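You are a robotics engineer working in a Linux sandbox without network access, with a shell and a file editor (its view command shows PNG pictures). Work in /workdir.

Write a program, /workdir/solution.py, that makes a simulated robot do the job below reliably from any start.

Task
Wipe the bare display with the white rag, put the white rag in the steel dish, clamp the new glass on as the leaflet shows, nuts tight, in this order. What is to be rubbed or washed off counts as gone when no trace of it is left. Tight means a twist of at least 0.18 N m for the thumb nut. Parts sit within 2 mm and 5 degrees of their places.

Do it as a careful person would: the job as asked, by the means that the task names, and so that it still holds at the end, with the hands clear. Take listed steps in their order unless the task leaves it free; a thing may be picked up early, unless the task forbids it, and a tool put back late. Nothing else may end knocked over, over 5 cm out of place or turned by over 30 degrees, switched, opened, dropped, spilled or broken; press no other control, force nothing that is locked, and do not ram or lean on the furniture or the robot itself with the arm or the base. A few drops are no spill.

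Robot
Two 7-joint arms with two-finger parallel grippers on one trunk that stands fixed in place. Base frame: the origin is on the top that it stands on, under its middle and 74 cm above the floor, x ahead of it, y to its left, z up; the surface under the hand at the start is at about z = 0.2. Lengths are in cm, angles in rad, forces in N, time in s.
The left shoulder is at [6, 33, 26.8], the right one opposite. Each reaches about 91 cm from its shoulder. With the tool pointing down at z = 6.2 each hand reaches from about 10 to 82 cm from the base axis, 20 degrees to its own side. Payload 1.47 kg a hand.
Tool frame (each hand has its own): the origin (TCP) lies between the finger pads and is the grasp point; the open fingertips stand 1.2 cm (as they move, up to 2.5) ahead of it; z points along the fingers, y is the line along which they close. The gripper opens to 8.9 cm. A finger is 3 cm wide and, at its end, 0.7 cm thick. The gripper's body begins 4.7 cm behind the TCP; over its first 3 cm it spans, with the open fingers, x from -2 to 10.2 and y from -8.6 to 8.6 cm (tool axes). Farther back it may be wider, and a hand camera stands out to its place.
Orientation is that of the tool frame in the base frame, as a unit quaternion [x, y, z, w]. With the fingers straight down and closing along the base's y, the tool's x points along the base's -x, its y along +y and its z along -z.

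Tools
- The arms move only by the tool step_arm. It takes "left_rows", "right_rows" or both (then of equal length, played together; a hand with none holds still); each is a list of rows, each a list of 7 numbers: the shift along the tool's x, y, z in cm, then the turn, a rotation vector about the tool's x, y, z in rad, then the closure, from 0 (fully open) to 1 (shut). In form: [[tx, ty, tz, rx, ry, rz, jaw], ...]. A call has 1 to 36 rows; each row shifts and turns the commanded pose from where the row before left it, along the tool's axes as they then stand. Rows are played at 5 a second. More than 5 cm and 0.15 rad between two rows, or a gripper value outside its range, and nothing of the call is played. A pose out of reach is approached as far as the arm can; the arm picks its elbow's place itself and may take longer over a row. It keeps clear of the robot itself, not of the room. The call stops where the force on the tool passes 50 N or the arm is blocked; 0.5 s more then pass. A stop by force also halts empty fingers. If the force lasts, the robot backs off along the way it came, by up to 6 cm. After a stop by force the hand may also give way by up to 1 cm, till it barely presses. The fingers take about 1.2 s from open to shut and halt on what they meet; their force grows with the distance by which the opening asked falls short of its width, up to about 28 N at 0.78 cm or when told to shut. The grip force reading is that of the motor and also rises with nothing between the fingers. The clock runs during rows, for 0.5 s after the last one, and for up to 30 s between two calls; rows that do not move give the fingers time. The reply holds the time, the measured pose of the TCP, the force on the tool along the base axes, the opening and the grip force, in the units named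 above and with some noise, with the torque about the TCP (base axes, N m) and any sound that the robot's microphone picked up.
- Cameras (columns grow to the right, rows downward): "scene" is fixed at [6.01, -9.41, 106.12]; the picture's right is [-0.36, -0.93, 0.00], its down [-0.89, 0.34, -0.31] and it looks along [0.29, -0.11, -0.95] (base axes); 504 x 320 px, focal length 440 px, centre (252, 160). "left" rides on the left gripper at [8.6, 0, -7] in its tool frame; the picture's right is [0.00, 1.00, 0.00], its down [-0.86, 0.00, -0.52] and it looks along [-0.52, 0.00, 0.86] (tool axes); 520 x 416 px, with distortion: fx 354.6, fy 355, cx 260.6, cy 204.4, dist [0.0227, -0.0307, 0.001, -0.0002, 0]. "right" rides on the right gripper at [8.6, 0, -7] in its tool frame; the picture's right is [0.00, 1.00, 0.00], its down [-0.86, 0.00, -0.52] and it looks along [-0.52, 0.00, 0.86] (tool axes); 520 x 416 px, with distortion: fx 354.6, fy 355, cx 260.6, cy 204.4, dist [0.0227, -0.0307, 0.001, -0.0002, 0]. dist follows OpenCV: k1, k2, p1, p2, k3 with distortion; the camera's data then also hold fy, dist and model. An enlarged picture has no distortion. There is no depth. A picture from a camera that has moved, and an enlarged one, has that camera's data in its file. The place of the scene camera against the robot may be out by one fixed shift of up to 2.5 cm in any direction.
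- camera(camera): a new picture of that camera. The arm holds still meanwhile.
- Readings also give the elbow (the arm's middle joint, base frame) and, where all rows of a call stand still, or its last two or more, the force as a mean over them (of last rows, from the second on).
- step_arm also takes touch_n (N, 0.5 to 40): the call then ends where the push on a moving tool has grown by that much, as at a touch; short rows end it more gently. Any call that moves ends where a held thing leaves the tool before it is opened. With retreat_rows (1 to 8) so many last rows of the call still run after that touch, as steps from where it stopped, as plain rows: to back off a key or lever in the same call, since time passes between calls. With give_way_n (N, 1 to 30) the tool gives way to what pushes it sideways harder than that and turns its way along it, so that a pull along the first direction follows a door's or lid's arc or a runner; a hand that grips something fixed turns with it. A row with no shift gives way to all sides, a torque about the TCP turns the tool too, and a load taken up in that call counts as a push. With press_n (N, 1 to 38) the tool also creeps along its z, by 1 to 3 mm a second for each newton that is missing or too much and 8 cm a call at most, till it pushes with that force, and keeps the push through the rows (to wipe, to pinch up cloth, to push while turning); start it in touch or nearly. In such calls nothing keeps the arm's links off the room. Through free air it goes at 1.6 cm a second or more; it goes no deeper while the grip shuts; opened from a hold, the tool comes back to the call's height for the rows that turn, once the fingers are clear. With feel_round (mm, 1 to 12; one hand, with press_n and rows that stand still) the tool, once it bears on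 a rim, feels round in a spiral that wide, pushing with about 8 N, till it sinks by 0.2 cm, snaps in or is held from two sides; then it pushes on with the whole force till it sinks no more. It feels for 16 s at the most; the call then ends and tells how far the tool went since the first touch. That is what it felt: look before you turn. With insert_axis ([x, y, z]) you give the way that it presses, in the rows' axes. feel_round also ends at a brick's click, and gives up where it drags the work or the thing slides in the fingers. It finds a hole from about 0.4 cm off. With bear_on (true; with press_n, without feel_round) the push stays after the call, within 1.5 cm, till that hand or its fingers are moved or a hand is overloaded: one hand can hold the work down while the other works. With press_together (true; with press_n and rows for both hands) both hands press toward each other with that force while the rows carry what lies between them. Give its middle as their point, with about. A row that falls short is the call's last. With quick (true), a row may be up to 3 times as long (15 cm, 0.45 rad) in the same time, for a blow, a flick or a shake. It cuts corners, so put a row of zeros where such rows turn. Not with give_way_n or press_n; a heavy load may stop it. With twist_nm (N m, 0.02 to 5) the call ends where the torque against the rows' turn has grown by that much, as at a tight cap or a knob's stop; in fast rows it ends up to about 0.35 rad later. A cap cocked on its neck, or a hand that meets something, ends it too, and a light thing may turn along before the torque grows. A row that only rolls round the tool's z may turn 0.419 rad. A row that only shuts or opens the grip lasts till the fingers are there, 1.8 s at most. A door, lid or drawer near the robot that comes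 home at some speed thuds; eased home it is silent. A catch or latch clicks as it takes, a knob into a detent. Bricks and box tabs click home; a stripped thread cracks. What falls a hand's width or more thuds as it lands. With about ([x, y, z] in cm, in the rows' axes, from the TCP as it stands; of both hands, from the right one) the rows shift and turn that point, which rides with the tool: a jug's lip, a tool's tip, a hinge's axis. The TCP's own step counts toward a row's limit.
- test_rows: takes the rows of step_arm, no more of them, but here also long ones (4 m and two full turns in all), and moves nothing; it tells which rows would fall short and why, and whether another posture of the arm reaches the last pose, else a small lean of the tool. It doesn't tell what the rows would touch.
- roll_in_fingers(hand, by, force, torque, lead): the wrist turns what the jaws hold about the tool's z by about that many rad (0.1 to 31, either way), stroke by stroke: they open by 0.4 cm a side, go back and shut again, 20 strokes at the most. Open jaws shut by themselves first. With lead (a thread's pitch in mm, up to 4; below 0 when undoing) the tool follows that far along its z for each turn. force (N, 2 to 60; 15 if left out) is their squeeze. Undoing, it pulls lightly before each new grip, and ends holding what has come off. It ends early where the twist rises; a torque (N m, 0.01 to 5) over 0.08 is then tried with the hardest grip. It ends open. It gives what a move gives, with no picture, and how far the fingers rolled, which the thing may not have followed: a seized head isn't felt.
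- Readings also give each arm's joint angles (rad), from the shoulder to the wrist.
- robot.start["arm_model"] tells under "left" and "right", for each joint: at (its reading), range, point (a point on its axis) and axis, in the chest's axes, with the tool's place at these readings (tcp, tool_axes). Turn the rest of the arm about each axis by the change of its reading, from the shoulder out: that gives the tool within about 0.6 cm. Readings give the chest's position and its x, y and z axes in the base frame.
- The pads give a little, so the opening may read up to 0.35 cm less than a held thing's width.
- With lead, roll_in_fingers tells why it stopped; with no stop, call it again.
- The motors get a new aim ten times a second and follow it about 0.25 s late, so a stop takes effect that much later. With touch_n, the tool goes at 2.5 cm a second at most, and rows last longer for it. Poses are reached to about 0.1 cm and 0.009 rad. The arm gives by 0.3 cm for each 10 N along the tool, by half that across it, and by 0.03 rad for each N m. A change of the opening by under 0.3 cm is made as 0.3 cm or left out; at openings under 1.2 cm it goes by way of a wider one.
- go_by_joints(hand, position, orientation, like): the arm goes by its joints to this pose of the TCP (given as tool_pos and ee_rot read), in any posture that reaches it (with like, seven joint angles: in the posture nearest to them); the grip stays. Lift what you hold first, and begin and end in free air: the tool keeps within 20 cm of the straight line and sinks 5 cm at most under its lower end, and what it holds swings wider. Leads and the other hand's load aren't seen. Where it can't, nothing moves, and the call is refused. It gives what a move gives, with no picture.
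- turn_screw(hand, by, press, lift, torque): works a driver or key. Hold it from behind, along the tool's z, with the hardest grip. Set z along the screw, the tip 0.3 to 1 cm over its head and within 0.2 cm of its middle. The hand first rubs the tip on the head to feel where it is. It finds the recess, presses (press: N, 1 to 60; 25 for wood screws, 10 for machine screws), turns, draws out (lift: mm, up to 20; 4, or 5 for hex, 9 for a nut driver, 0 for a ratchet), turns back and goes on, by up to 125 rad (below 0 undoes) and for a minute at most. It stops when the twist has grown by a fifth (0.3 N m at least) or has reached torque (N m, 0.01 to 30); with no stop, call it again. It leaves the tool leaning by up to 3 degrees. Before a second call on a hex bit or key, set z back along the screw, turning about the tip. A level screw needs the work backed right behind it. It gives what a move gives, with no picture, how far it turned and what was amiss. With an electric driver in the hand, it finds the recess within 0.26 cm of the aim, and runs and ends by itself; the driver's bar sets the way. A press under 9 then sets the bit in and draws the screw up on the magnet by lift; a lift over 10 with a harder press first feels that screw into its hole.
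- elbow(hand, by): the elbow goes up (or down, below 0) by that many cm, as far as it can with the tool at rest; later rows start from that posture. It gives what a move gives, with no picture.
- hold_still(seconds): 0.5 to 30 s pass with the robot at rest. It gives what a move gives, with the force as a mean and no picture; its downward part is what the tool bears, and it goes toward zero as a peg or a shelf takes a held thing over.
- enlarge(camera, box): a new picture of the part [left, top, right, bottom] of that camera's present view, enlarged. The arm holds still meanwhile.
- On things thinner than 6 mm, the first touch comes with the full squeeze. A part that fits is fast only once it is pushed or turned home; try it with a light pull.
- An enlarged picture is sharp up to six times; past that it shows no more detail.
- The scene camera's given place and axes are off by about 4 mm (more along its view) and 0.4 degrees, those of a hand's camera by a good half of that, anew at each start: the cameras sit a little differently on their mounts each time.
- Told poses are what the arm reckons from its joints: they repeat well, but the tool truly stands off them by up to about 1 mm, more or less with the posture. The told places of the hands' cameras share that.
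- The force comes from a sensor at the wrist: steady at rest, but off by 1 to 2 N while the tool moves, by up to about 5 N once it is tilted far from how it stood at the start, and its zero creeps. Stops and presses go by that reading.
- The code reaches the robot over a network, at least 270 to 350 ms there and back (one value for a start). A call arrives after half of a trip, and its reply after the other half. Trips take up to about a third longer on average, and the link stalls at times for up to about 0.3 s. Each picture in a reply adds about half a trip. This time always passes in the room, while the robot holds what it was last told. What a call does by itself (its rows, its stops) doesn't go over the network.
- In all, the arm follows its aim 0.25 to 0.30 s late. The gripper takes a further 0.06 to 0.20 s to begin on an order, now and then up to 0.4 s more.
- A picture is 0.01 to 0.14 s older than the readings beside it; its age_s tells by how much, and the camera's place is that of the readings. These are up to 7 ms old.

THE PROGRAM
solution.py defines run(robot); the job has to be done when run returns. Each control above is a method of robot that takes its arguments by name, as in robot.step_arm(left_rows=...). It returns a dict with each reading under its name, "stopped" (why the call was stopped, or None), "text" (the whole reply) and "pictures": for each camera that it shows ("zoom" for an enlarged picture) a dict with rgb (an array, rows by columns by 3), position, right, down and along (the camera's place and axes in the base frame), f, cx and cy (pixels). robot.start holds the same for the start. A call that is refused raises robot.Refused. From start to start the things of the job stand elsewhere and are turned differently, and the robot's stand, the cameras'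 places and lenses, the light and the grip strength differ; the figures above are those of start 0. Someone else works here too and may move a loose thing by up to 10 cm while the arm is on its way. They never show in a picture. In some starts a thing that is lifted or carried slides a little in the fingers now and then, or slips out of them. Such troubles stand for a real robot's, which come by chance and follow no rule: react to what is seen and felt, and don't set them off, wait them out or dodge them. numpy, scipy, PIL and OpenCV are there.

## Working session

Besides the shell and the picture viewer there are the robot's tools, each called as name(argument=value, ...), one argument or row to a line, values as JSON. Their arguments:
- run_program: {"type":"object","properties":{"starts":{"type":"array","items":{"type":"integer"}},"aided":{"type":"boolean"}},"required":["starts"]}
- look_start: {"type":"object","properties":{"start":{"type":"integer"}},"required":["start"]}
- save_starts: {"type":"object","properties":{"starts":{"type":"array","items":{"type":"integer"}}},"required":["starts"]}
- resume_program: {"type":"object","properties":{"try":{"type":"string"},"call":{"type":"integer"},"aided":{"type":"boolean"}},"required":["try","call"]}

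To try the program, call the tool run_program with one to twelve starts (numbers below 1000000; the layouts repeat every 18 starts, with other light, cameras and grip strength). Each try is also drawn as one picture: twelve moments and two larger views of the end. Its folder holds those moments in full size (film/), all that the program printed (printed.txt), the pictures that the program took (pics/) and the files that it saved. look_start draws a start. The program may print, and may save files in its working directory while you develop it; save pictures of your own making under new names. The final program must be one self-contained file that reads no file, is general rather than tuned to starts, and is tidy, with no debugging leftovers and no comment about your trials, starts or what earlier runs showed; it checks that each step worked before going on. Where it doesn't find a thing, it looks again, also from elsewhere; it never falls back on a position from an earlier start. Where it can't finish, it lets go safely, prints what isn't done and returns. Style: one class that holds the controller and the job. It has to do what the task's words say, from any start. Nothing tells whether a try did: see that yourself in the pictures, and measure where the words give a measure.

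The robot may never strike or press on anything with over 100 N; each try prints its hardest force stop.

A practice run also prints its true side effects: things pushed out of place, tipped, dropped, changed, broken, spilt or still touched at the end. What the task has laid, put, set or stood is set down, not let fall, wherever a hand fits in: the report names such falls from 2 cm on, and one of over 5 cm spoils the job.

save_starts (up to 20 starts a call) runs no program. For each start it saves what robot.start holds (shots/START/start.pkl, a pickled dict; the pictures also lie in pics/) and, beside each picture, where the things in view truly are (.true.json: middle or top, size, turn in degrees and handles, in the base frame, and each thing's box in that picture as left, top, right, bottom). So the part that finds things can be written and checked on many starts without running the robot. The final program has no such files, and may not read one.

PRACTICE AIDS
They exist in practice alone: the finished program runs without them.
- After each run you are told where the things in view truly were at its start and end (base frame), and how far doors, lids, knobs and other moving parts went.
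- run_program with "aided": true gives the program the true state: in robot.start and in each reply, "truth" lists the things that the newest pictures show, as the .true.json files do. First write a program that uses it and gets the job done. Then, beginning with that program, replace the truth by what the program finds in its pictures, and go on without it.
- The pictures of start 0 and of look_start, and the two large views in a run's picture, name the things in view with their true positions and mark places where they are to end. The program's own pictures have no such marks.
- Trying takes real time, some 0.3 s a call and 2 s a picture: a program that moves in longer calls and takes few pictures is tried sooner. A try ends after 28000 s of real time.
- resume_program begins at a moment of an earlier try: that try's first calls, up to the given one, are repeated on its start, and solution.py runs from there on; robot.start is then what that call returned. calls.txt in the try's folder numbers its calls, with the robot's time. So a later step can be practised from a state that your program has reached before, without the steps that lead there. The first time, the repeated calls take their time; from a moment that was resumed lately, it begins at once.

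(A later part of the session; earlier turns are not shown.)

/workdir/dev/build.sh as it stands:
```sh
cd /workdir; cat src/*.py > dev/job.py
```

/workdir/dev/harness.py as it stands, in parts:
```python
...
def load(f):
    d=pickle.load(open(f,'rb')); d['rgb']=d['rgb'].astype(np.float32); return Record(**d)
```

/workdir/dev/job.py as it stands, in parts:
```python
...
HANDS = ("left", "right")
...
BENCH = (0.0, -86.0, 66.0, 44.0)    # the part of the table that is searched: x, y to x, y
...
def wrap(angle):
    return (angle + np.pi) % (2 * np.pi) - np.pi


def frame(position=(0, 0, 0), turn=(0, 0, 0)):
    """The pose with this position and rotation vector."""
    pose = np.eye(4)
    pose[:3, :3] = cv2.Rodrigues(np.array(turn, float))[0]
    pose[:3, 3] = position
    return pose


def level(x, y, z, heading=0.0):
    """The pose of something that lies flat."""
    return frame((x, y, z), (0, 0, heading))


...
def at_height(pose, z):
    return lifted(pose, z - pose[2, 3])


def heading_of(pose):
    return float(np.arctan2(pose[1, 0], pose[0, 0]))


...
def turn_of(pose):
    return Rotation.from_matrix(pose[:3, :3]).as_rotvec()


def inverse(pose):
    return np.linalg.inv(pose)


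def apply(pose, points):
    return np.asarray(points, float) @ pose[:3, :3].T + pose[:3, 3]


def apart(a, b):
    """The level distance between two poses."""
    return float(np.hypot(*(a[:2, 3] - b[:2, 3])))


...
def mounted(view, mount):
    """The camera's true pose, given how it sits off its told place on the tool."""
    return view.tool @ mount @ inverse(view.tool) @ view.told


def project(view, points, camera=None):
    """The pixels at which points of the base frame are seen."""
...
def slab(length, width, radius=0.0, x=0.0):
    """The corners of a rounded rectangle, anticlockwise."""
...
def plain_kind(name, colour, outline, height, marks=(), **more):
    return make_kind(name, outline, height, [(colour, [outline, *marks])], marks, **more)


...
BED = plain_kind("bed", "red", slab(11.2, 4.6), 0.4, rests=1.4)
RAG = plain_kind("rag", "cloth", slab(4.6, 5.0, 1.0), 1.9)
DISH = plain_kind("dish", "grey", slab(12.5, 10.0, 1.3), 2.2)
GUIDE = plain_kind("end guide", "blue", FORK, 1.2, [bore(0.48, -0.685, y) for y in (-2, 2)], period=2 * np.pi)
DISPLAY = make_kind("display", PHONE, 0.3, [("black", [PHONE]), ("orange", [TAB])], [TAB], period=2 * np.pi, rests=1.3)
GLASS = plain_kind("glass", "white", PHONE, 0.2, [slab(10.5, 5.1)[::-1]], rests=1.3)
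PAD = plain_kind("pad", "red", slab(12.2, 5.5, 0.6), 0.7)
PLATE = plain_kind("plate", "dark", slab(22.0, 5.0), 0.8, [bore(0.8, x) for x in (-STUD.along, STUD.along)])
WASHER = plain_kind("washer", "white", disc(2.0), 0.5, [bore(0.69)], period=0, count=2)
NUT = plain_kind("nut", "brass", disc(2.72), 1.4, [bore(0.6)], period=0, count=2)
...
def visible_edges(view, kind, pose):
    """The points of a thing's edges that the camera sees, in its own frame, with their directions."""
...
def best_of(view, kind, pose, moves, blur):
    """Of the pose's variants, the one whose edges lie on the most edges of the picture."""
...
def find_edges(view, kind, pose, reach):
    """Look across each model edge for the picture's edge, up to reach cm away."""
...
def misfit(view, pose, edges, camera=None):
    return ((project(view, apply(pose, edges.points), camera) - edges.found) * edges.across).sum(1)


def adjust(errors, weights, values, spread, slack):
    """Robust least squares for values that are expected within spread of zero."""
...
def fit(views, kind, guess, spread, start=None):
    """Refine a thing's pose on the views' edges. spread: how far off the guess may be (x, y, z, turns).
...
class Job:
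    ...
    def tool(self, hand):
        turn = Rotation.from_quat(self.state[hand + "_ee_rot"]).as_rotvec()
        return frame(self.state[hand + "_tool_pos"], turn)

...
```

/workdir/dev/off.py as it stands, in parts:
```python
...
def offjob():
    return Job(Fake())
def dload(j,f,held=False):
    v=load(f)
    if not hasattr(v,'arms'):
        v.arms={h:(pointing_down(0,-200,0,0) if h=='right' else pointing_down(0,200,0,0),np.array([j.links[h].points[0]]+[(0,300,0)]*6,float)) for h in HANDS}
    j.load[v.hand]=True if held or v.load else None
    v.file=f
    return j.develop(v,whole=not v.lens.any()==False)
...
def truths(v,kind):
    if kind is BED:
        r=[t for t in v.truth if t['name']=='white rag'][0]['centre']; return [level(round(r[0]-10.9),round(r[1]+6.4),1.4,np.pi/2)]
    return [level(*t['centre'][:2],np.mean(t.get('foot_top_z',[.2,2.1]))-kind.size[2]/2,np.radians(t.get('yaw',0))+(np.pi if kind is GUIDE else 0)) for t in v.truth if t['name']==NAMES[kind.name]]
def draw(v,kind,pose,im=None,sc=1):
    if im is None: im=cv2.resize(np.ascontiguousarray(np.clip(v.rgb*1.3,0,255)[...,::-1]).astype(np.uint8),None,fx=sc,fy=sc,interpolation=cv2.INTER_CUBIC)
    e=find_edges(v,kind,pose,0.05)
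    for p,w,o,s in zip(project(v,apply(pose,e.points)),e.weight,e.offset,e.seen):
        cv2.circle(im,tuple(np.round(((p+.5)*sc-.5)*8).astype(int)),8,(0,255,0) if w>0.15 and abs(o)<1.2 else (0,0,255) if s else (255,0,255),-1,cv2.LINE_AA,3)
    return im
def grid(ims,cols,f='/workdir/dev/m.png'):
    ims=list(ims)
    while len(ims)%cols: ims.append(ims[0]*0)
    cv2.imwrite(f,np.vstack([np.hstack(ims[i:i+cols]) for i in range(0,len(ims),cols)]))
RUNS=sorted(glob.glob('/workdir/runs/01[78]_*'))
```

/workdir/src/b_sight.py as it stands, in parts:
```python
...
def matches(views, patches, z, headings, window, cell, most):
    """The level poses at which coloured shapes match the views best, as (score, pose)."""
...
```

```bash
cd /workdir && cat >> src/b_sight.py <<'E'


def calibrate(views, bed):
    """From views of the jig's bed from opposite sides: where it lies and how the camera sits on the hand."""
    def unpack(values):
        return bed @ level(values[0], values[1], 0, values[2]), frame(values[3:6], values[6:])

    def errors(values):
        pose, mount = unpack(values)
        return np.concatenate([misfit(view, pose, e, mounted(view, mount)) for view, e in zip(views, edges)])

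    values, spread = np.zeros(9), np.array([1.0, 1.0, 0.1, 0.3, 0.3, 0.3, 0.006, 0.006, 0.006])
    own = [fit([view], BED, bed, (0.5, 0.5, 0.3, 0.01, 0.01, 0.05), search(view, BED, bed, 0.9)).pose
           for view in views]
    edges = [find_edges(view, BED, pose, 0.05) for view, pose in zip(views, own)]
    for slack in (8.0, 2.0, 0.7):
        values = adjust(errors, np.concatenate([e.weight * ~e.crease for e in edges]), values, spread, slack)
    agree = np.abs(errors(values))[np.concatenate([e.seen & ~e.crease for e in edges])] < 1.5
    return *unpack(values), agree.mean()


def search(view, kind, pose, reach):
    """The pose, shifted on its level by up to reach, at which the thing's edges fit the view best."""
    steps = np.linspace(-reach, reach, 2 * int(reach / 0.1) + 1)
    return best_of(view, kind, pose, [frame((x, y, 0)) for x in steps for y in steps], 0.05)
E
sh dev/build.sh; cat > dev/v3.py <<'E'
from off import *
import job
def cal(j,r,hand,verbose=True):
    V=[v for v in (dload(j,f) for f in sorted(glob.glob(r+'/v*jig.pkl'))) if v.hand==hand]
    T=truths(V[0],BED)[0]
    bed,mount,ag=calibrate(V,T@level(.2,-.2,0,0.01))
    if verbose:
        R=[]
        for v in V:
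            v.camera=mounted(v,mount); e=find_edges(v,job.BED,bed,0.05); ok=e.weight>0.2
            pts,nor,cr=visible_edges(v,job.BED,bed)
            out=(project(v,apply(bed,pts+0.1*nor))-project(v,apply(bed,pts))); k=(out*e.across).sum(1)/0.1
            d=e.offset/k
            for name,m in (('end',abs(nor[:,0])>.5),('side',abs(nor[:,1])>.5)):
                for nm,mm in (('top',(pts[:,2]>0)&~cr),('foot',pts[:,2]==0),('crease',cr)):
                    if (m&mm&ok).sum()>2: STAT.setdefault((name,nm,round(v.tool[2,3])),[]).append(d[m&mm&ok].mean())
        print(r[-11:],hand,len(V),(bed[:3,3]-T[:3,3])[:2],'%.2f'%np.degrees(heading_of(inverse(T)@bed)),mount[:3,3],np.degrees(turn_of(mount)),'%.2f'%ag)
    return bed,mount
STAT={}
if __name__=='__main__':
  if len(sys.argv)>1: job.BED=plain_kind('bed','red',slab(*map(float,sys.argv[1:3])),float(sys.argv[3]),rests=1.4)
  for r in RUNS:
    for hand in HANDS: cal(offjob(),r,hand)
  for k in sorted(STAT): print(k,len(STAT[k]),'%.3f %.3f'%(np.mean(STAT[k]),np.std(STAT[k])))
E
python3 dev/v3.py
```

```text
017_start13 left 2 [ 0.038 -0.081] 0.11 [ 0.225 -0.029 -0.006] [ 0.023 -0.057 -0.002] 1.00
017_start13 right 4 [-0.082  0.009] -0.34 [-0.124 -0.123 -0.13 ] [ 0.144  0.01  -0.006] 1.00
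/017_start7 left 4 [-0.039  0.006] -0.01 [-0.186 -0.097  0.055] [-0.07  -0.012  0.007] 1.00
/017_start7 right 4 [ 0.012 -0.07 ] -0.11 [-0.409  0.031  0.339] [ 0.052 -0.077 -0.008] 1.00
/018_start0 left 4 [0.106 0.048] 0.07 [-0.075  0.043 -0.033] [-0.063  0.336  0.014] 1.00
/018_start0 right 4 [-0.108 -0.004] -0.15 [ 0.084  0.045 -0.336] [ 0.071 -0.058 -0.009] 0.92
/018_start1 left 4 [0.055 0.008] 0.03 [ 0.173  0.064 -0.079] [-0.091 -0.041  0.002] 1.00
/018_start1 right 4 [-0.039 -0.069] 0.05 [ 0.118  0.152 -0.005] [ 0.059 -0.2   -0.003] 1.00
018_start12 left 4 [-0.051 -0.031] -0.16 [ 0.007  0.154 -0.008] [ 0.217 -0.165 -0.011] 1.00
018_start12 right 4 [-0.061  0.113] -0.63 [ 0.237  0.058 -0.237] [ 0.188  0.044 -0.022] 0.91
018_start14 left 4 [0.047 0.011] 0.32 [-0.082 -0.033  0.164] [-0.06  -0.108  0.006] 1.00
018_start14 right 4 [-0.004 -0.101] 0.18 [ 0.195 -0.321 -0.16 ] [ 0.245 -0.219 -0.024] 1.00
018_start15 left 4 [-0.018  0.012] 0.05 [-0.025 -0.104  0.161] [-0.333 -0.072  0.01 ] 1.00
018_start15 right 4 [ 0.012 -0.092] 0.15 [-0.015 -0.018 -0.25 ] [0.094 0.048 0.   ] 1.00
018_start17 left 4 [0.098 0.038] -0.14 [-0.054 -0.067 -0.083] [ 0.248  0.105 -0.041] 1.00
018_start17 right 4 [ 0.103 -0.087] 0.20 [-0.029 -0.05   0.285] [-0.048  0.053  0.015] 1.00
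/018_start2 left 4 [ 0.084 -0.063] 0.40 [-0.209  0.065  0.494] [ 0.07  -0.162 -0.011] 0.92
/018_start2 right 4 [-0.098  0.27 ] 0.38 [ 0.212  0.224 -0.341] [ 0.018 -0.268 -0.014] 0.92
/018_start5 left 4 [-0.041  0.011] 0.29 [-0.237 -0.03   0.586] [-0.063 -0.09   0.006] 0.92
/018_start5 right 4 [ 0.116 -0.092] -0.07 [ 0.003  0.016 -0.133] [ 0.24  -0.194 -0.025] 1.00
/018_start6 left 4 [-0.044  0.079] 0.02 [-0.056  0.075  0.025] [ 0.121 -0.116 -0.025] 1.00
/018_start6 right 4 [0.114 0.182] -0.24 [-0.026 -0.065 -0.389] [-0.071  0.172 -0.   ] 0.91
/018_start8 left 4 [-0.039  0.008] -0.00 [-0.035  0.089 -0.017] [-0.087 -0.099  0.008] 1.00
/018_start8 right 4 [ 0.086 -0.122] -0.14 [ 0.018  0.347 -0.177] [ 0.018 -0.231 -0.019] 1.00
('end', 'crease', 10) 47 0.000 0.032
('end', 'crease', 20) 45 0.032 0.025
('end', 'foot', 10) 48 0.001 0.016
('end', 'foot', 20) 45 0.002 0.025
('end', 'top', 10) 46 0.013 0.018
('end', 'top', 20) 44 -0.007 0.031
('side', 'top', 10) 48 -0.001 0.003
('side', 'top', 20) 46 -0.006 0.005
```

```bash
cd /workdir && cat > dev/v4.py <<'E'
from v3 import *
ims=[]
for r,hand in (('018_start2','right'),('018_start5','left'),('018_start6','right')):
    j=offjob(); r='/workdir/runs/'+r; bed,mount=cal(j,r,hand); j.mount[hand]=mount
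    for v in (dload(j,f) for f in sorted(glob.glob(r+'/v*jig.pkl'))):
        if v.hand==hand:
            im=draw(v,BED,bed,sc=2); c=(project(v,bed[:3,3])*2).astype(int); ims.append(cv2.getRectSubPix(im,(400,520),(float(c[0]),float(c[1]-30))))
grid(ims,4)
E
python3 dev/v4.py
```

```text
/018_start2 right 4 [-0.098  0.27 ] 0.38 [ 0.212  0.224 -0.341] [ 0.018 -0.268 -0.014] 0.92
/018_start5 left 4 [-0.041  0.011] 0.29 [-0.237 -0.03   0.586] [-0.063 -0.09   0.006] 0.92
/018_start6 right 4 [0.114 0.182] -0.24 [-0.026 -0.065 -0.389] [-0.071  0.172 -0.   ] 0.91
```

View /workdir/dev/m.png

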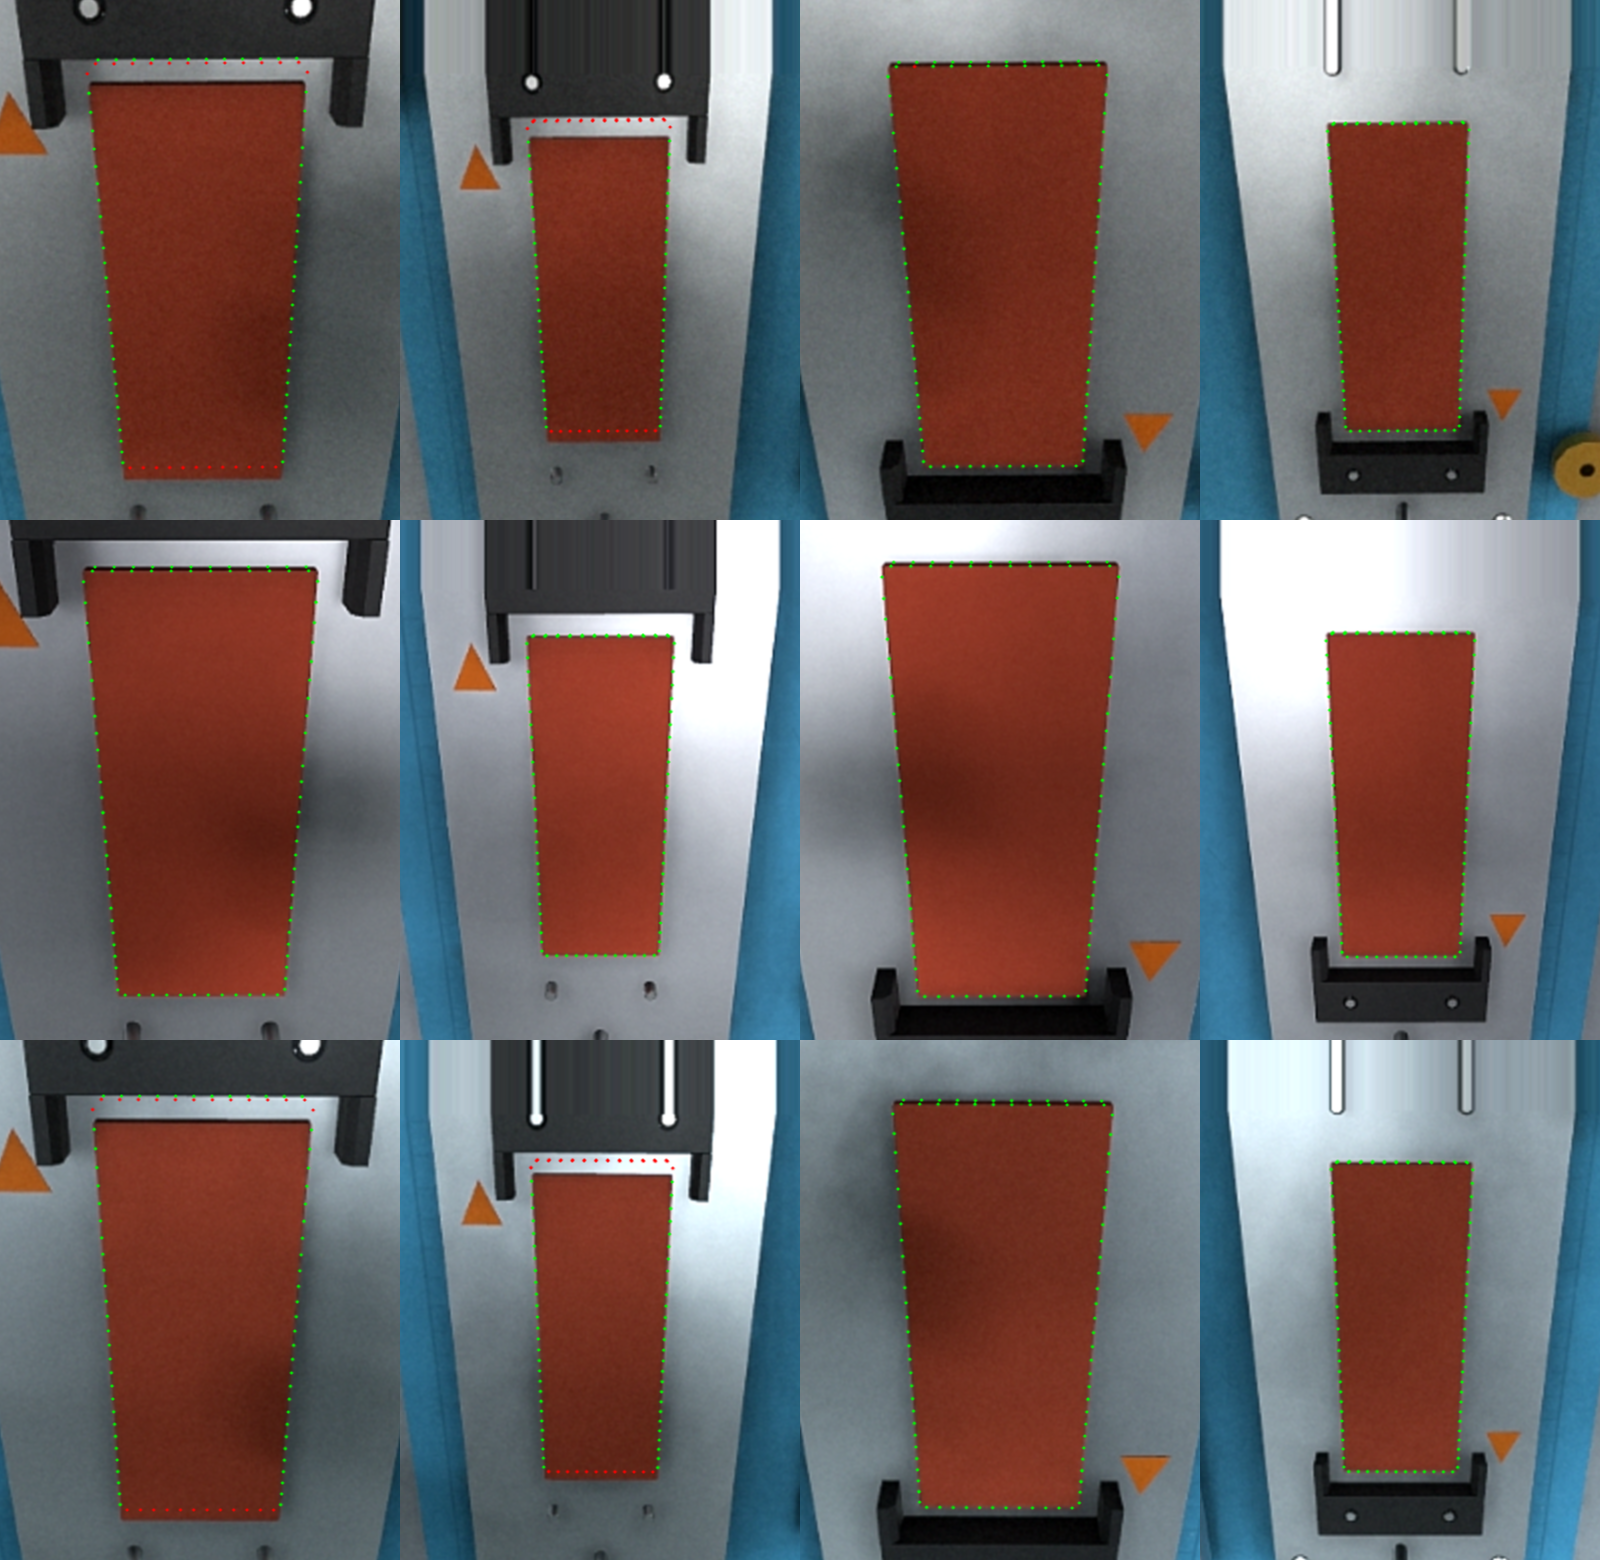

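```bash
cd /workdir && python3 - <<'E'
s=open('src/b_sight.py').read()
s=s[:s.index("\n\ndef search(")]
s=s.replace("""    own = [fit([view], BED, bed, (0.5, 0.5, 0.3, 0.01, 0.01, 0.05), search(view, BED, bed, 0.9)).pose
           for view in views]
    edges = [find_edges(view, BED, pose, 0.05) for view, pose in zip(views, own)]
""","""    edges = [find_edges(view, BED, sightings([view], BED, bed, 2.0)[0].pose, 0.05) for view in views]
""")
s=s.replace('''def calibrate(views''','''def sightings(views, kind, near=None, reach=None, most=1):
    """The likeliest places of a kind of thing, anywhere on the bench or within reach of a pose."""
    window, cell, z = BENCH, 0.2, kind.rests
    if near is not None:
        half = reach + np.hypot(*kind.size[:2]) / 2 + 1
        window, z = (*(near[:2, 3] - half), *(near[:2, 3] + half)), near[2, 3]
        cell = float(np.clip(half / 90, 0.06, 0.2))
    headings = np.arange(0, kind.period, min(0.15, 0.7 / kind.size[0])) if kind.period else [0.0]
    found = []
    for score, pose in matches(views, kind.patches, z + kind.size[2], headings, window, cell, most):
        pose = at_height(pose, z)
        view = min(views, key=lambda v: 100 * (1 - find_edges(v, kind, pose, 0.1).seen.mean())
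                   + np.linalg.norm(v.camera[:3, 3] - pose[:3, 3]))
        found.append(fit([view], kind, pose, (0.3, 0.3, 0.15, 0.02, 0.02, 0.1)))
        found[-1].score = score
    return found


def calibrate(views''')
open('src/b_sight.py','w').write(s)
E
sh dev/build.sh; python3 dev/v3.py; cat > dev/v5.py <<'E'
from v3 import *
KINDS={'rag':RAG,'dish':DISH,'guide':GUIDE,'display':DISPLAY,'glass':GLASS,'pad':PAD,'plate':PLATE,'washer':WASHER,'nut':NUT}
if not os.path.exists('/tmp/mounts.pkl'):
    pickle.dump({(r,h):cal(offjob(),r,h,False)[1] for r in RUNS for h in HANDS},open('/tmp/mounts.pkl','wb'))
M=pickle.load(open('/tmp/mounts.pkl','rb')); S={}; ims=[]
def stats(v,k,pose):
    e=find_edges(v,k,pose,0.12); ok=e.weight>0.1; pts,nor,cr=visible_edges(v,k,pose)
    out=(project(v,apply(pose,pts+0.1*nor))-project(v,apply(pose,pts))); d=e.offset/((out*e.across).sum(1)/0.1)
    idx=np.arange(len(pts)); mark=(idx>=k.rim)&(idx<len(k.points))
    inner=(k is GUIDE)&((pts[:,:2]*nor[:,:2]).sum(1)<0.5)
    for name,m in (('+x',nor[:,0]>.99),('-x',nor[:,0]<-.99),('y',abs(nor[:,1])>.99),('corner',(abs(nor[:,:2])<.9).all(1))) if k.period else (('all',idx>=0),):
        for nm,mm in (('top',(pts[:,2]>0)&~cr&~mark&~inner),('in',(pts[:,2]>0)&~mark&inner),('foot',(pts[:,2]==0)&~inner),('crease',cr&~inner),('mark',mark)):
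            if (m&mm&ok).sum()>1: S.setdefault((k.name,nm,name),[]).append(np.median(d[m&mm&ok]))
if __name__=='__main__':
  for tag in sys.argv[1:]:
    k=KINDS[tag]; E=[]
    for r in RUNS:
      j=offjob(); j.mount={h:M[r,h] for h in HANDS}
      for f in sorted(glob.glob(r+'/v*_'+tag+'.pkl')):
        v=dload(j,f); T=min(truths(v,k),key=lambda T:apart(T,v.tool))
        s=sightings([v],k,at_height(T,k.rests)@level(.3,.2,0),1.5)[0]; e=s.pose[:3,3]-T[:3,3]; e=v.tool[:3,:3].T@e
        da=wrap(heading_of(inverse(T)@s.pose)*(2*np.pi/k.period if k.period else 0))*k.period/2/np.pi
        E.append((*e,np.degrees(da),s.score,s.support,s.seen)); stats(v,k,s.pose)
        c=project(v,apply(s.pose,(0,0,k.size[2])))
        sc=min(4,9/k.size[0]*1.1) if k is not GUIDE else 1.8
        ims.append(cv2.getRectSubPix(draw(v,k,s.pose,sc=sc),(260,260),tuple(map(float,c*sc))))
    E=np.array(E); print(tag,len(E),'\n mean',E.mean(0),'\n min ',E.min(0),'\n max ',E.max(0))
  for k in sorted(S): print(*k,len(S[k]),'%.3f %.3f'%(np.median(S[k]),np.std(S[k])),end=' | ')
  grid(ims[:42],7)
E
rm -f /tmp/mounts.pkl; python3 dev/v5.py guide nut display washer glass pad plate rag dish
```

```text
017_start13 left 2 [ 0.038 -0.081] 0.11 [ 0.225 -0.029 -0.007] [ 0.022 -0.057 -0.002] 1.00
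017_start13 right 4 [-0.082  0.01 ] -0.35 [-0.123 -0.124 -0.13 ] [ 0.143  0.003 -0.007] 1.00
/017_start7 left 4 [-0.039  0.006] -0.00 [-0.186 -0.097  0.055] [-0.071 -0.012  0.006] 1.00
/017_start7 right 4 [ 0.012 -0.071] -0.10 [-0.412  0.03   0.34 ] [ 0.051 -0.072 -0.01 ] 1.00
/018_start0 left 4 [0.106 0.048] 0.07 [-0.075  0.044 -0.031] [-0.062  0.336  0.014] 1.00
/018_start0 right 4 [-0.108 -0.009] -0.15 [ 0.107  0.045 -0.329] [ 0.069 -0.155 -0.011] 0.96
/018_start1 left 4 [0.055 0.009] 0.03 [ 0.171  0.064 -0.081] [-0.09  -0.025  0.002] 1.00
/018_start1 right 4 [-0.039 -0.069] 0.05 [ 0.118  0.152 -0.004] [ 0.06  -0.205 -0.004] 1.00
018_start12 left 4 [-0.051 -0.03 ] -0.16 [ 0.007  0.154 -0.01 ] [ 0.217 -0.161 -0.011] 1.00
018_start12 right 4 [-0.061  0.131] -0.63 [ 0.263  0.058 -0.248] [ 0.188  0.002 -0.021] 0.95
018_start14 left 4 [0.048 0.011] 0.32 [-0.083 -0.033  0.166] [-0.061 -0.107  0.006] 1.00
018_start14 right 4 [-0.004 -0.1  ] 0.18 [ 0.195 -0.32  -0.162] [ 0.248 -0.208 -0.023] 1.00
018_start15 left 4 [-0.017  0.012] 0.05 [-0.024 -0.105  0.163] [-0.334 -0.074  0.01 ] 1.00
018_start15 right 4 [ 0.012 -0.091] 0.15 [-0.016 -0.017 -0.25 ] [ 0.096  0.048 -0.001] 1.00
018_start17 left 4 [0.098 0.036] -0.15 [-0.058 -0.068 -0.086] [ 0.246  0.121 -0.041] 1.00
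018_start17 right 4 [ 0.103 -0.087] 0.20 [-0.029 -0.049  0.284] [-0.046  0.05   0.016] 1.00
/018_start2 left 4 [ 0.085 -0.064] 0.40 [-0.127  0.065  0.481] [ 0.07  -0.406 -0.01 ] 0.93
/018_start2 right 4 [-0.097  0.036] 0.38 [ 0.405  0.223 -0.337] [ 0.021 -0.105 -0.01 ] 1.00
/018_start5 left 4 [-0.038  0.003] 0.31 [-0.108 -0.034  0.556] [-0.078 -0.446  0.009] 0.86
/018_start5 right 4 [ 0.116 -0.092] -0.07 [ 0.004  0.017 -0.134] [ 0.242 -0.198 -0.026] 1.00
/018_start6 left 4 [-0.044  0.079] 0.02 [-0.057  0.075  0.027] [ 0.121 -0.113 -0.025] 1.00
/018_start6 right 4 [ 0.115 -0.027] -0.22 [ 0.206 -0.058 -0.387] [-0.055  0.062 -0.01 ] 0.90
/018_start8 left 4 [-0.039  0.009] -0.00 [-0.032  0.09  -0.016] [-0.085 -0.107  0.008] 1.00
/018_start8 right 4 [ 0.086 -0.123] -0.13 [ 0.015  0.348 -0.18 ] [ 0.019 -0.211 -0.02 ] 1.00
('end', 'crease', 10) 46 0.003 0.033
('end', 'crease', 20) 46 0.032 0.019
('end', 'foot', 10) 48 0.001 0.018
('end', 'foot', 20) 46 0.001 0.019
('end', 'top', 10) 48 0.011 0.017
('end', 'top', 20) 46 -0.007 0.028
('side', 'top', 10) 48 -0.001 0.003
('side', 'top', 20) 46 -0.006 0.004
guide 12 
 mean [ 0.068 -0.062 -0.077  0.129  0.806  0.696  1.   ] 
 min  [-0.042 -0.19  -0.113 -0.724  0.757  0.356  1.   ] 
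 max  [ 0.199  0.074 -0.036  3.616  0.859  0.822  1.   ]
nut 24 
 mean [ 0.071 -0.03  -0.075  0.     0.97   0.786  1.   ] 
 min  [-0.058 -0.215 -0.141  0.     0.951  0.583  1.   ] 
 max  [ 0.364  0.113 -0.016  0.     0.981  0.896  1.   ]
display 12 
 mean [-0.032  0.006  0.039  0.073  0.446  0.812  1.   ] 
 min  [-0.154 -0.066  0.007 -0.476  0.264  0.737  1.   ] 
 max  [0.127 0.132 0.093 0.669 0.755 0.86  1.   ]
washer 24 
 mean [-0.027 -0.061 -0.019  0.     0.976  0.873  1.   ] 
 min  [-0.185 -0.223 -0.175  0.     0.876  0.729  1.   ] 
 max  [0.114 0.037 0.02  0.    0.998 0.917 1.   ]
glass 12 
 mean [0.023 0.001 0.01  0.085 0.903 0.919 1.   ] 
 min  [-0.075 -0.09  -0.053 -0.505  0.837  0.874  1.   ] 
 max  [0.119 0.081 0.048 0.701 0.966 1.    1.   ]
pad 12 
 mean [ 0.036 -0.016 -0.061 -0.04   0.964  0.996  1.   ] 
 min  [-0.099 -0.156 -0.127 -0.553  0.936  0.989  1.   ] 
 max  [ 0.236  0.079 -0.016  0.615  0.979  1.     1.   ]
plate 10 
 mean [ 0.078 -0.017 -0.016 -0.057  0.428  0.935  1.   ] 
 min  [-0.043 -0.145 -0.057 -0.465  0.158  0.774  1.   ] 
 max  [0.331 0.163 0.028 0.185 0.543 1.    1.   ]
rag 12 
 mean [-0.064 -0.061 -0.003 -3.657  0.784  0.31   1.   ] 
 min  [-0.324 -0.325 -0.028 -9.31   0.693  0.174  1.   ] 
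 max  [0.244 0.316 0.031 0.138 0.879 0.413 1.   ]
dish 12 
 mean [ 0.001 -0.037  0.079  0.015  0.974  0.831  1.   ] 
 min  [-0.113 -0.146  0.023 -0.716  0.922  0.683  1.   ] 
 max  [0.148 0.127 0.13  0.389 0.991 0.942 1.   ]
dish crease +x 3 -0.000 0.001 | dish crease -x 7 -0.000 0.063 | dish crease corner 7 0.008 0.030 | dish foot +x 4 -0.065 0.032 | dish foot -x 8 0.012 0.021 | dish foot corner 8 0.057 0.057 | dish top +x 8 -0.003 0.046 | dish top -x 4 -0.010 0.003 | dish top corner 12 0.033 0.017 | dish top y 12 -0.000 0.004 | display crease +x 9 0.062 0.003 | display crease -x 3 -0.036 0.021 | display crease corner 12 0.091 0.050 | display foot +x 9 -0.003 0.001 | display foot -x 3 0.005 0.026 | display foot corner 12 0.058 0.051 | display mark +x 12 -0.146 0.024 | display mark -x 12 0.090 0.023 | display mark y 12 -0.019 0.012 | display top +x 3 0.001 0.001 | display top -x 9 -0.021 0.012 | display top corner 12 0.005 0.009 | display top y 12 -0.002 0.004 | end guide crease +x 7 -0.007 0.006 | end guide crease -x 5 0.004 0.023 | end guide foot +x 7 -0.012 0.006 | end guide foot -x 5 -0.001 0.012 | end guide in +x 12 0.054 0.029 | end guide in y 12 -0.086 0.077 | end guide mark corner 12 -0.036 0.004 | end guide top +x 4 0.056 0.033 | end guide top -x 7 0.055 0.009 | end guide top y 12 0.002 0.008 | glass crease +x 3 0.048 0.003 | glass crease -x 9 0.046 0.002 | glass crease corner 12 0.056 0.003 | glass foot +x 3 0.006 0.002 | glass foot -x 9 0.003 0.002 | glass foot corner 12 0.038 0.003 | glass mark +x 12 0.020 0.028 | glass mark -x 12 0.074 0.028 | glass mark y 12 0.010 0.005 | glass top +x 9 -0.001 0.010 | glass top -x 3 0.001 0.010 | glass top corner 12 0.025 0.007 | glass top y 12 0.005 0.003 | nut crease all 24 0.017 0.018 | nut foot all 24 -0.029 0.049 | nut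 mark all 24 -0.011 0.006 | nut top all 24 0.009 0.014 | pad crease +x 2 0.008 0.000 | pad crease -x 10 0.013 0.010 | pad crease corner 12 0.020 0.006 | pad foot +x 2 -0.008 0.004 | pad foot -x 10 -0.005 0.004 | pad foot corner 12 -0.010 0.021 | pad top +x 10 0.001 0.007 | pad top -x 2 -0.004 0.002 | pad top corner 12 -0.003 0.004 | pad top y 12 0.003 0.001 | plate crease +x 7 -0.017 0.029 | plate crease -x 3 -0.021 0.053 | plate foot +x 7 -0.001 0.034 | plate foot -x 3 -0.005 0.012 | plate mark corner 10 0.026 0.015 | plate top +x 3 0.004 0.004 | plate top -x 7 0.013 0.012 | plate top y 10 -0.002 0.005 | rag crease +x 4 0.008 0.018 | rag crease -x 8 -0.014 0.030 | rag crease corner 7 0.068 0.046 | rag crease y 5 0.007 0.028 | rag foot +x 4 0.027 0.037 | rag foot -x 7 -0.004 0.051 | rag foot corner 11 -0.004 0.070 | rag foot y 8 0.000 0.012 | rag top +x 8 -0.047 0.066 | rag top -x 4 -0.008 0.011 | rag top corner 10 0.038 0.055 | rag top y 11 0.135 0.052 | washer crease all 24 0.007 0.014 | washer foot all 24 -0.008 0.030 | washer mark all 24 0.013 0.007 | washer top all 24 0.003 0.005 | 
```

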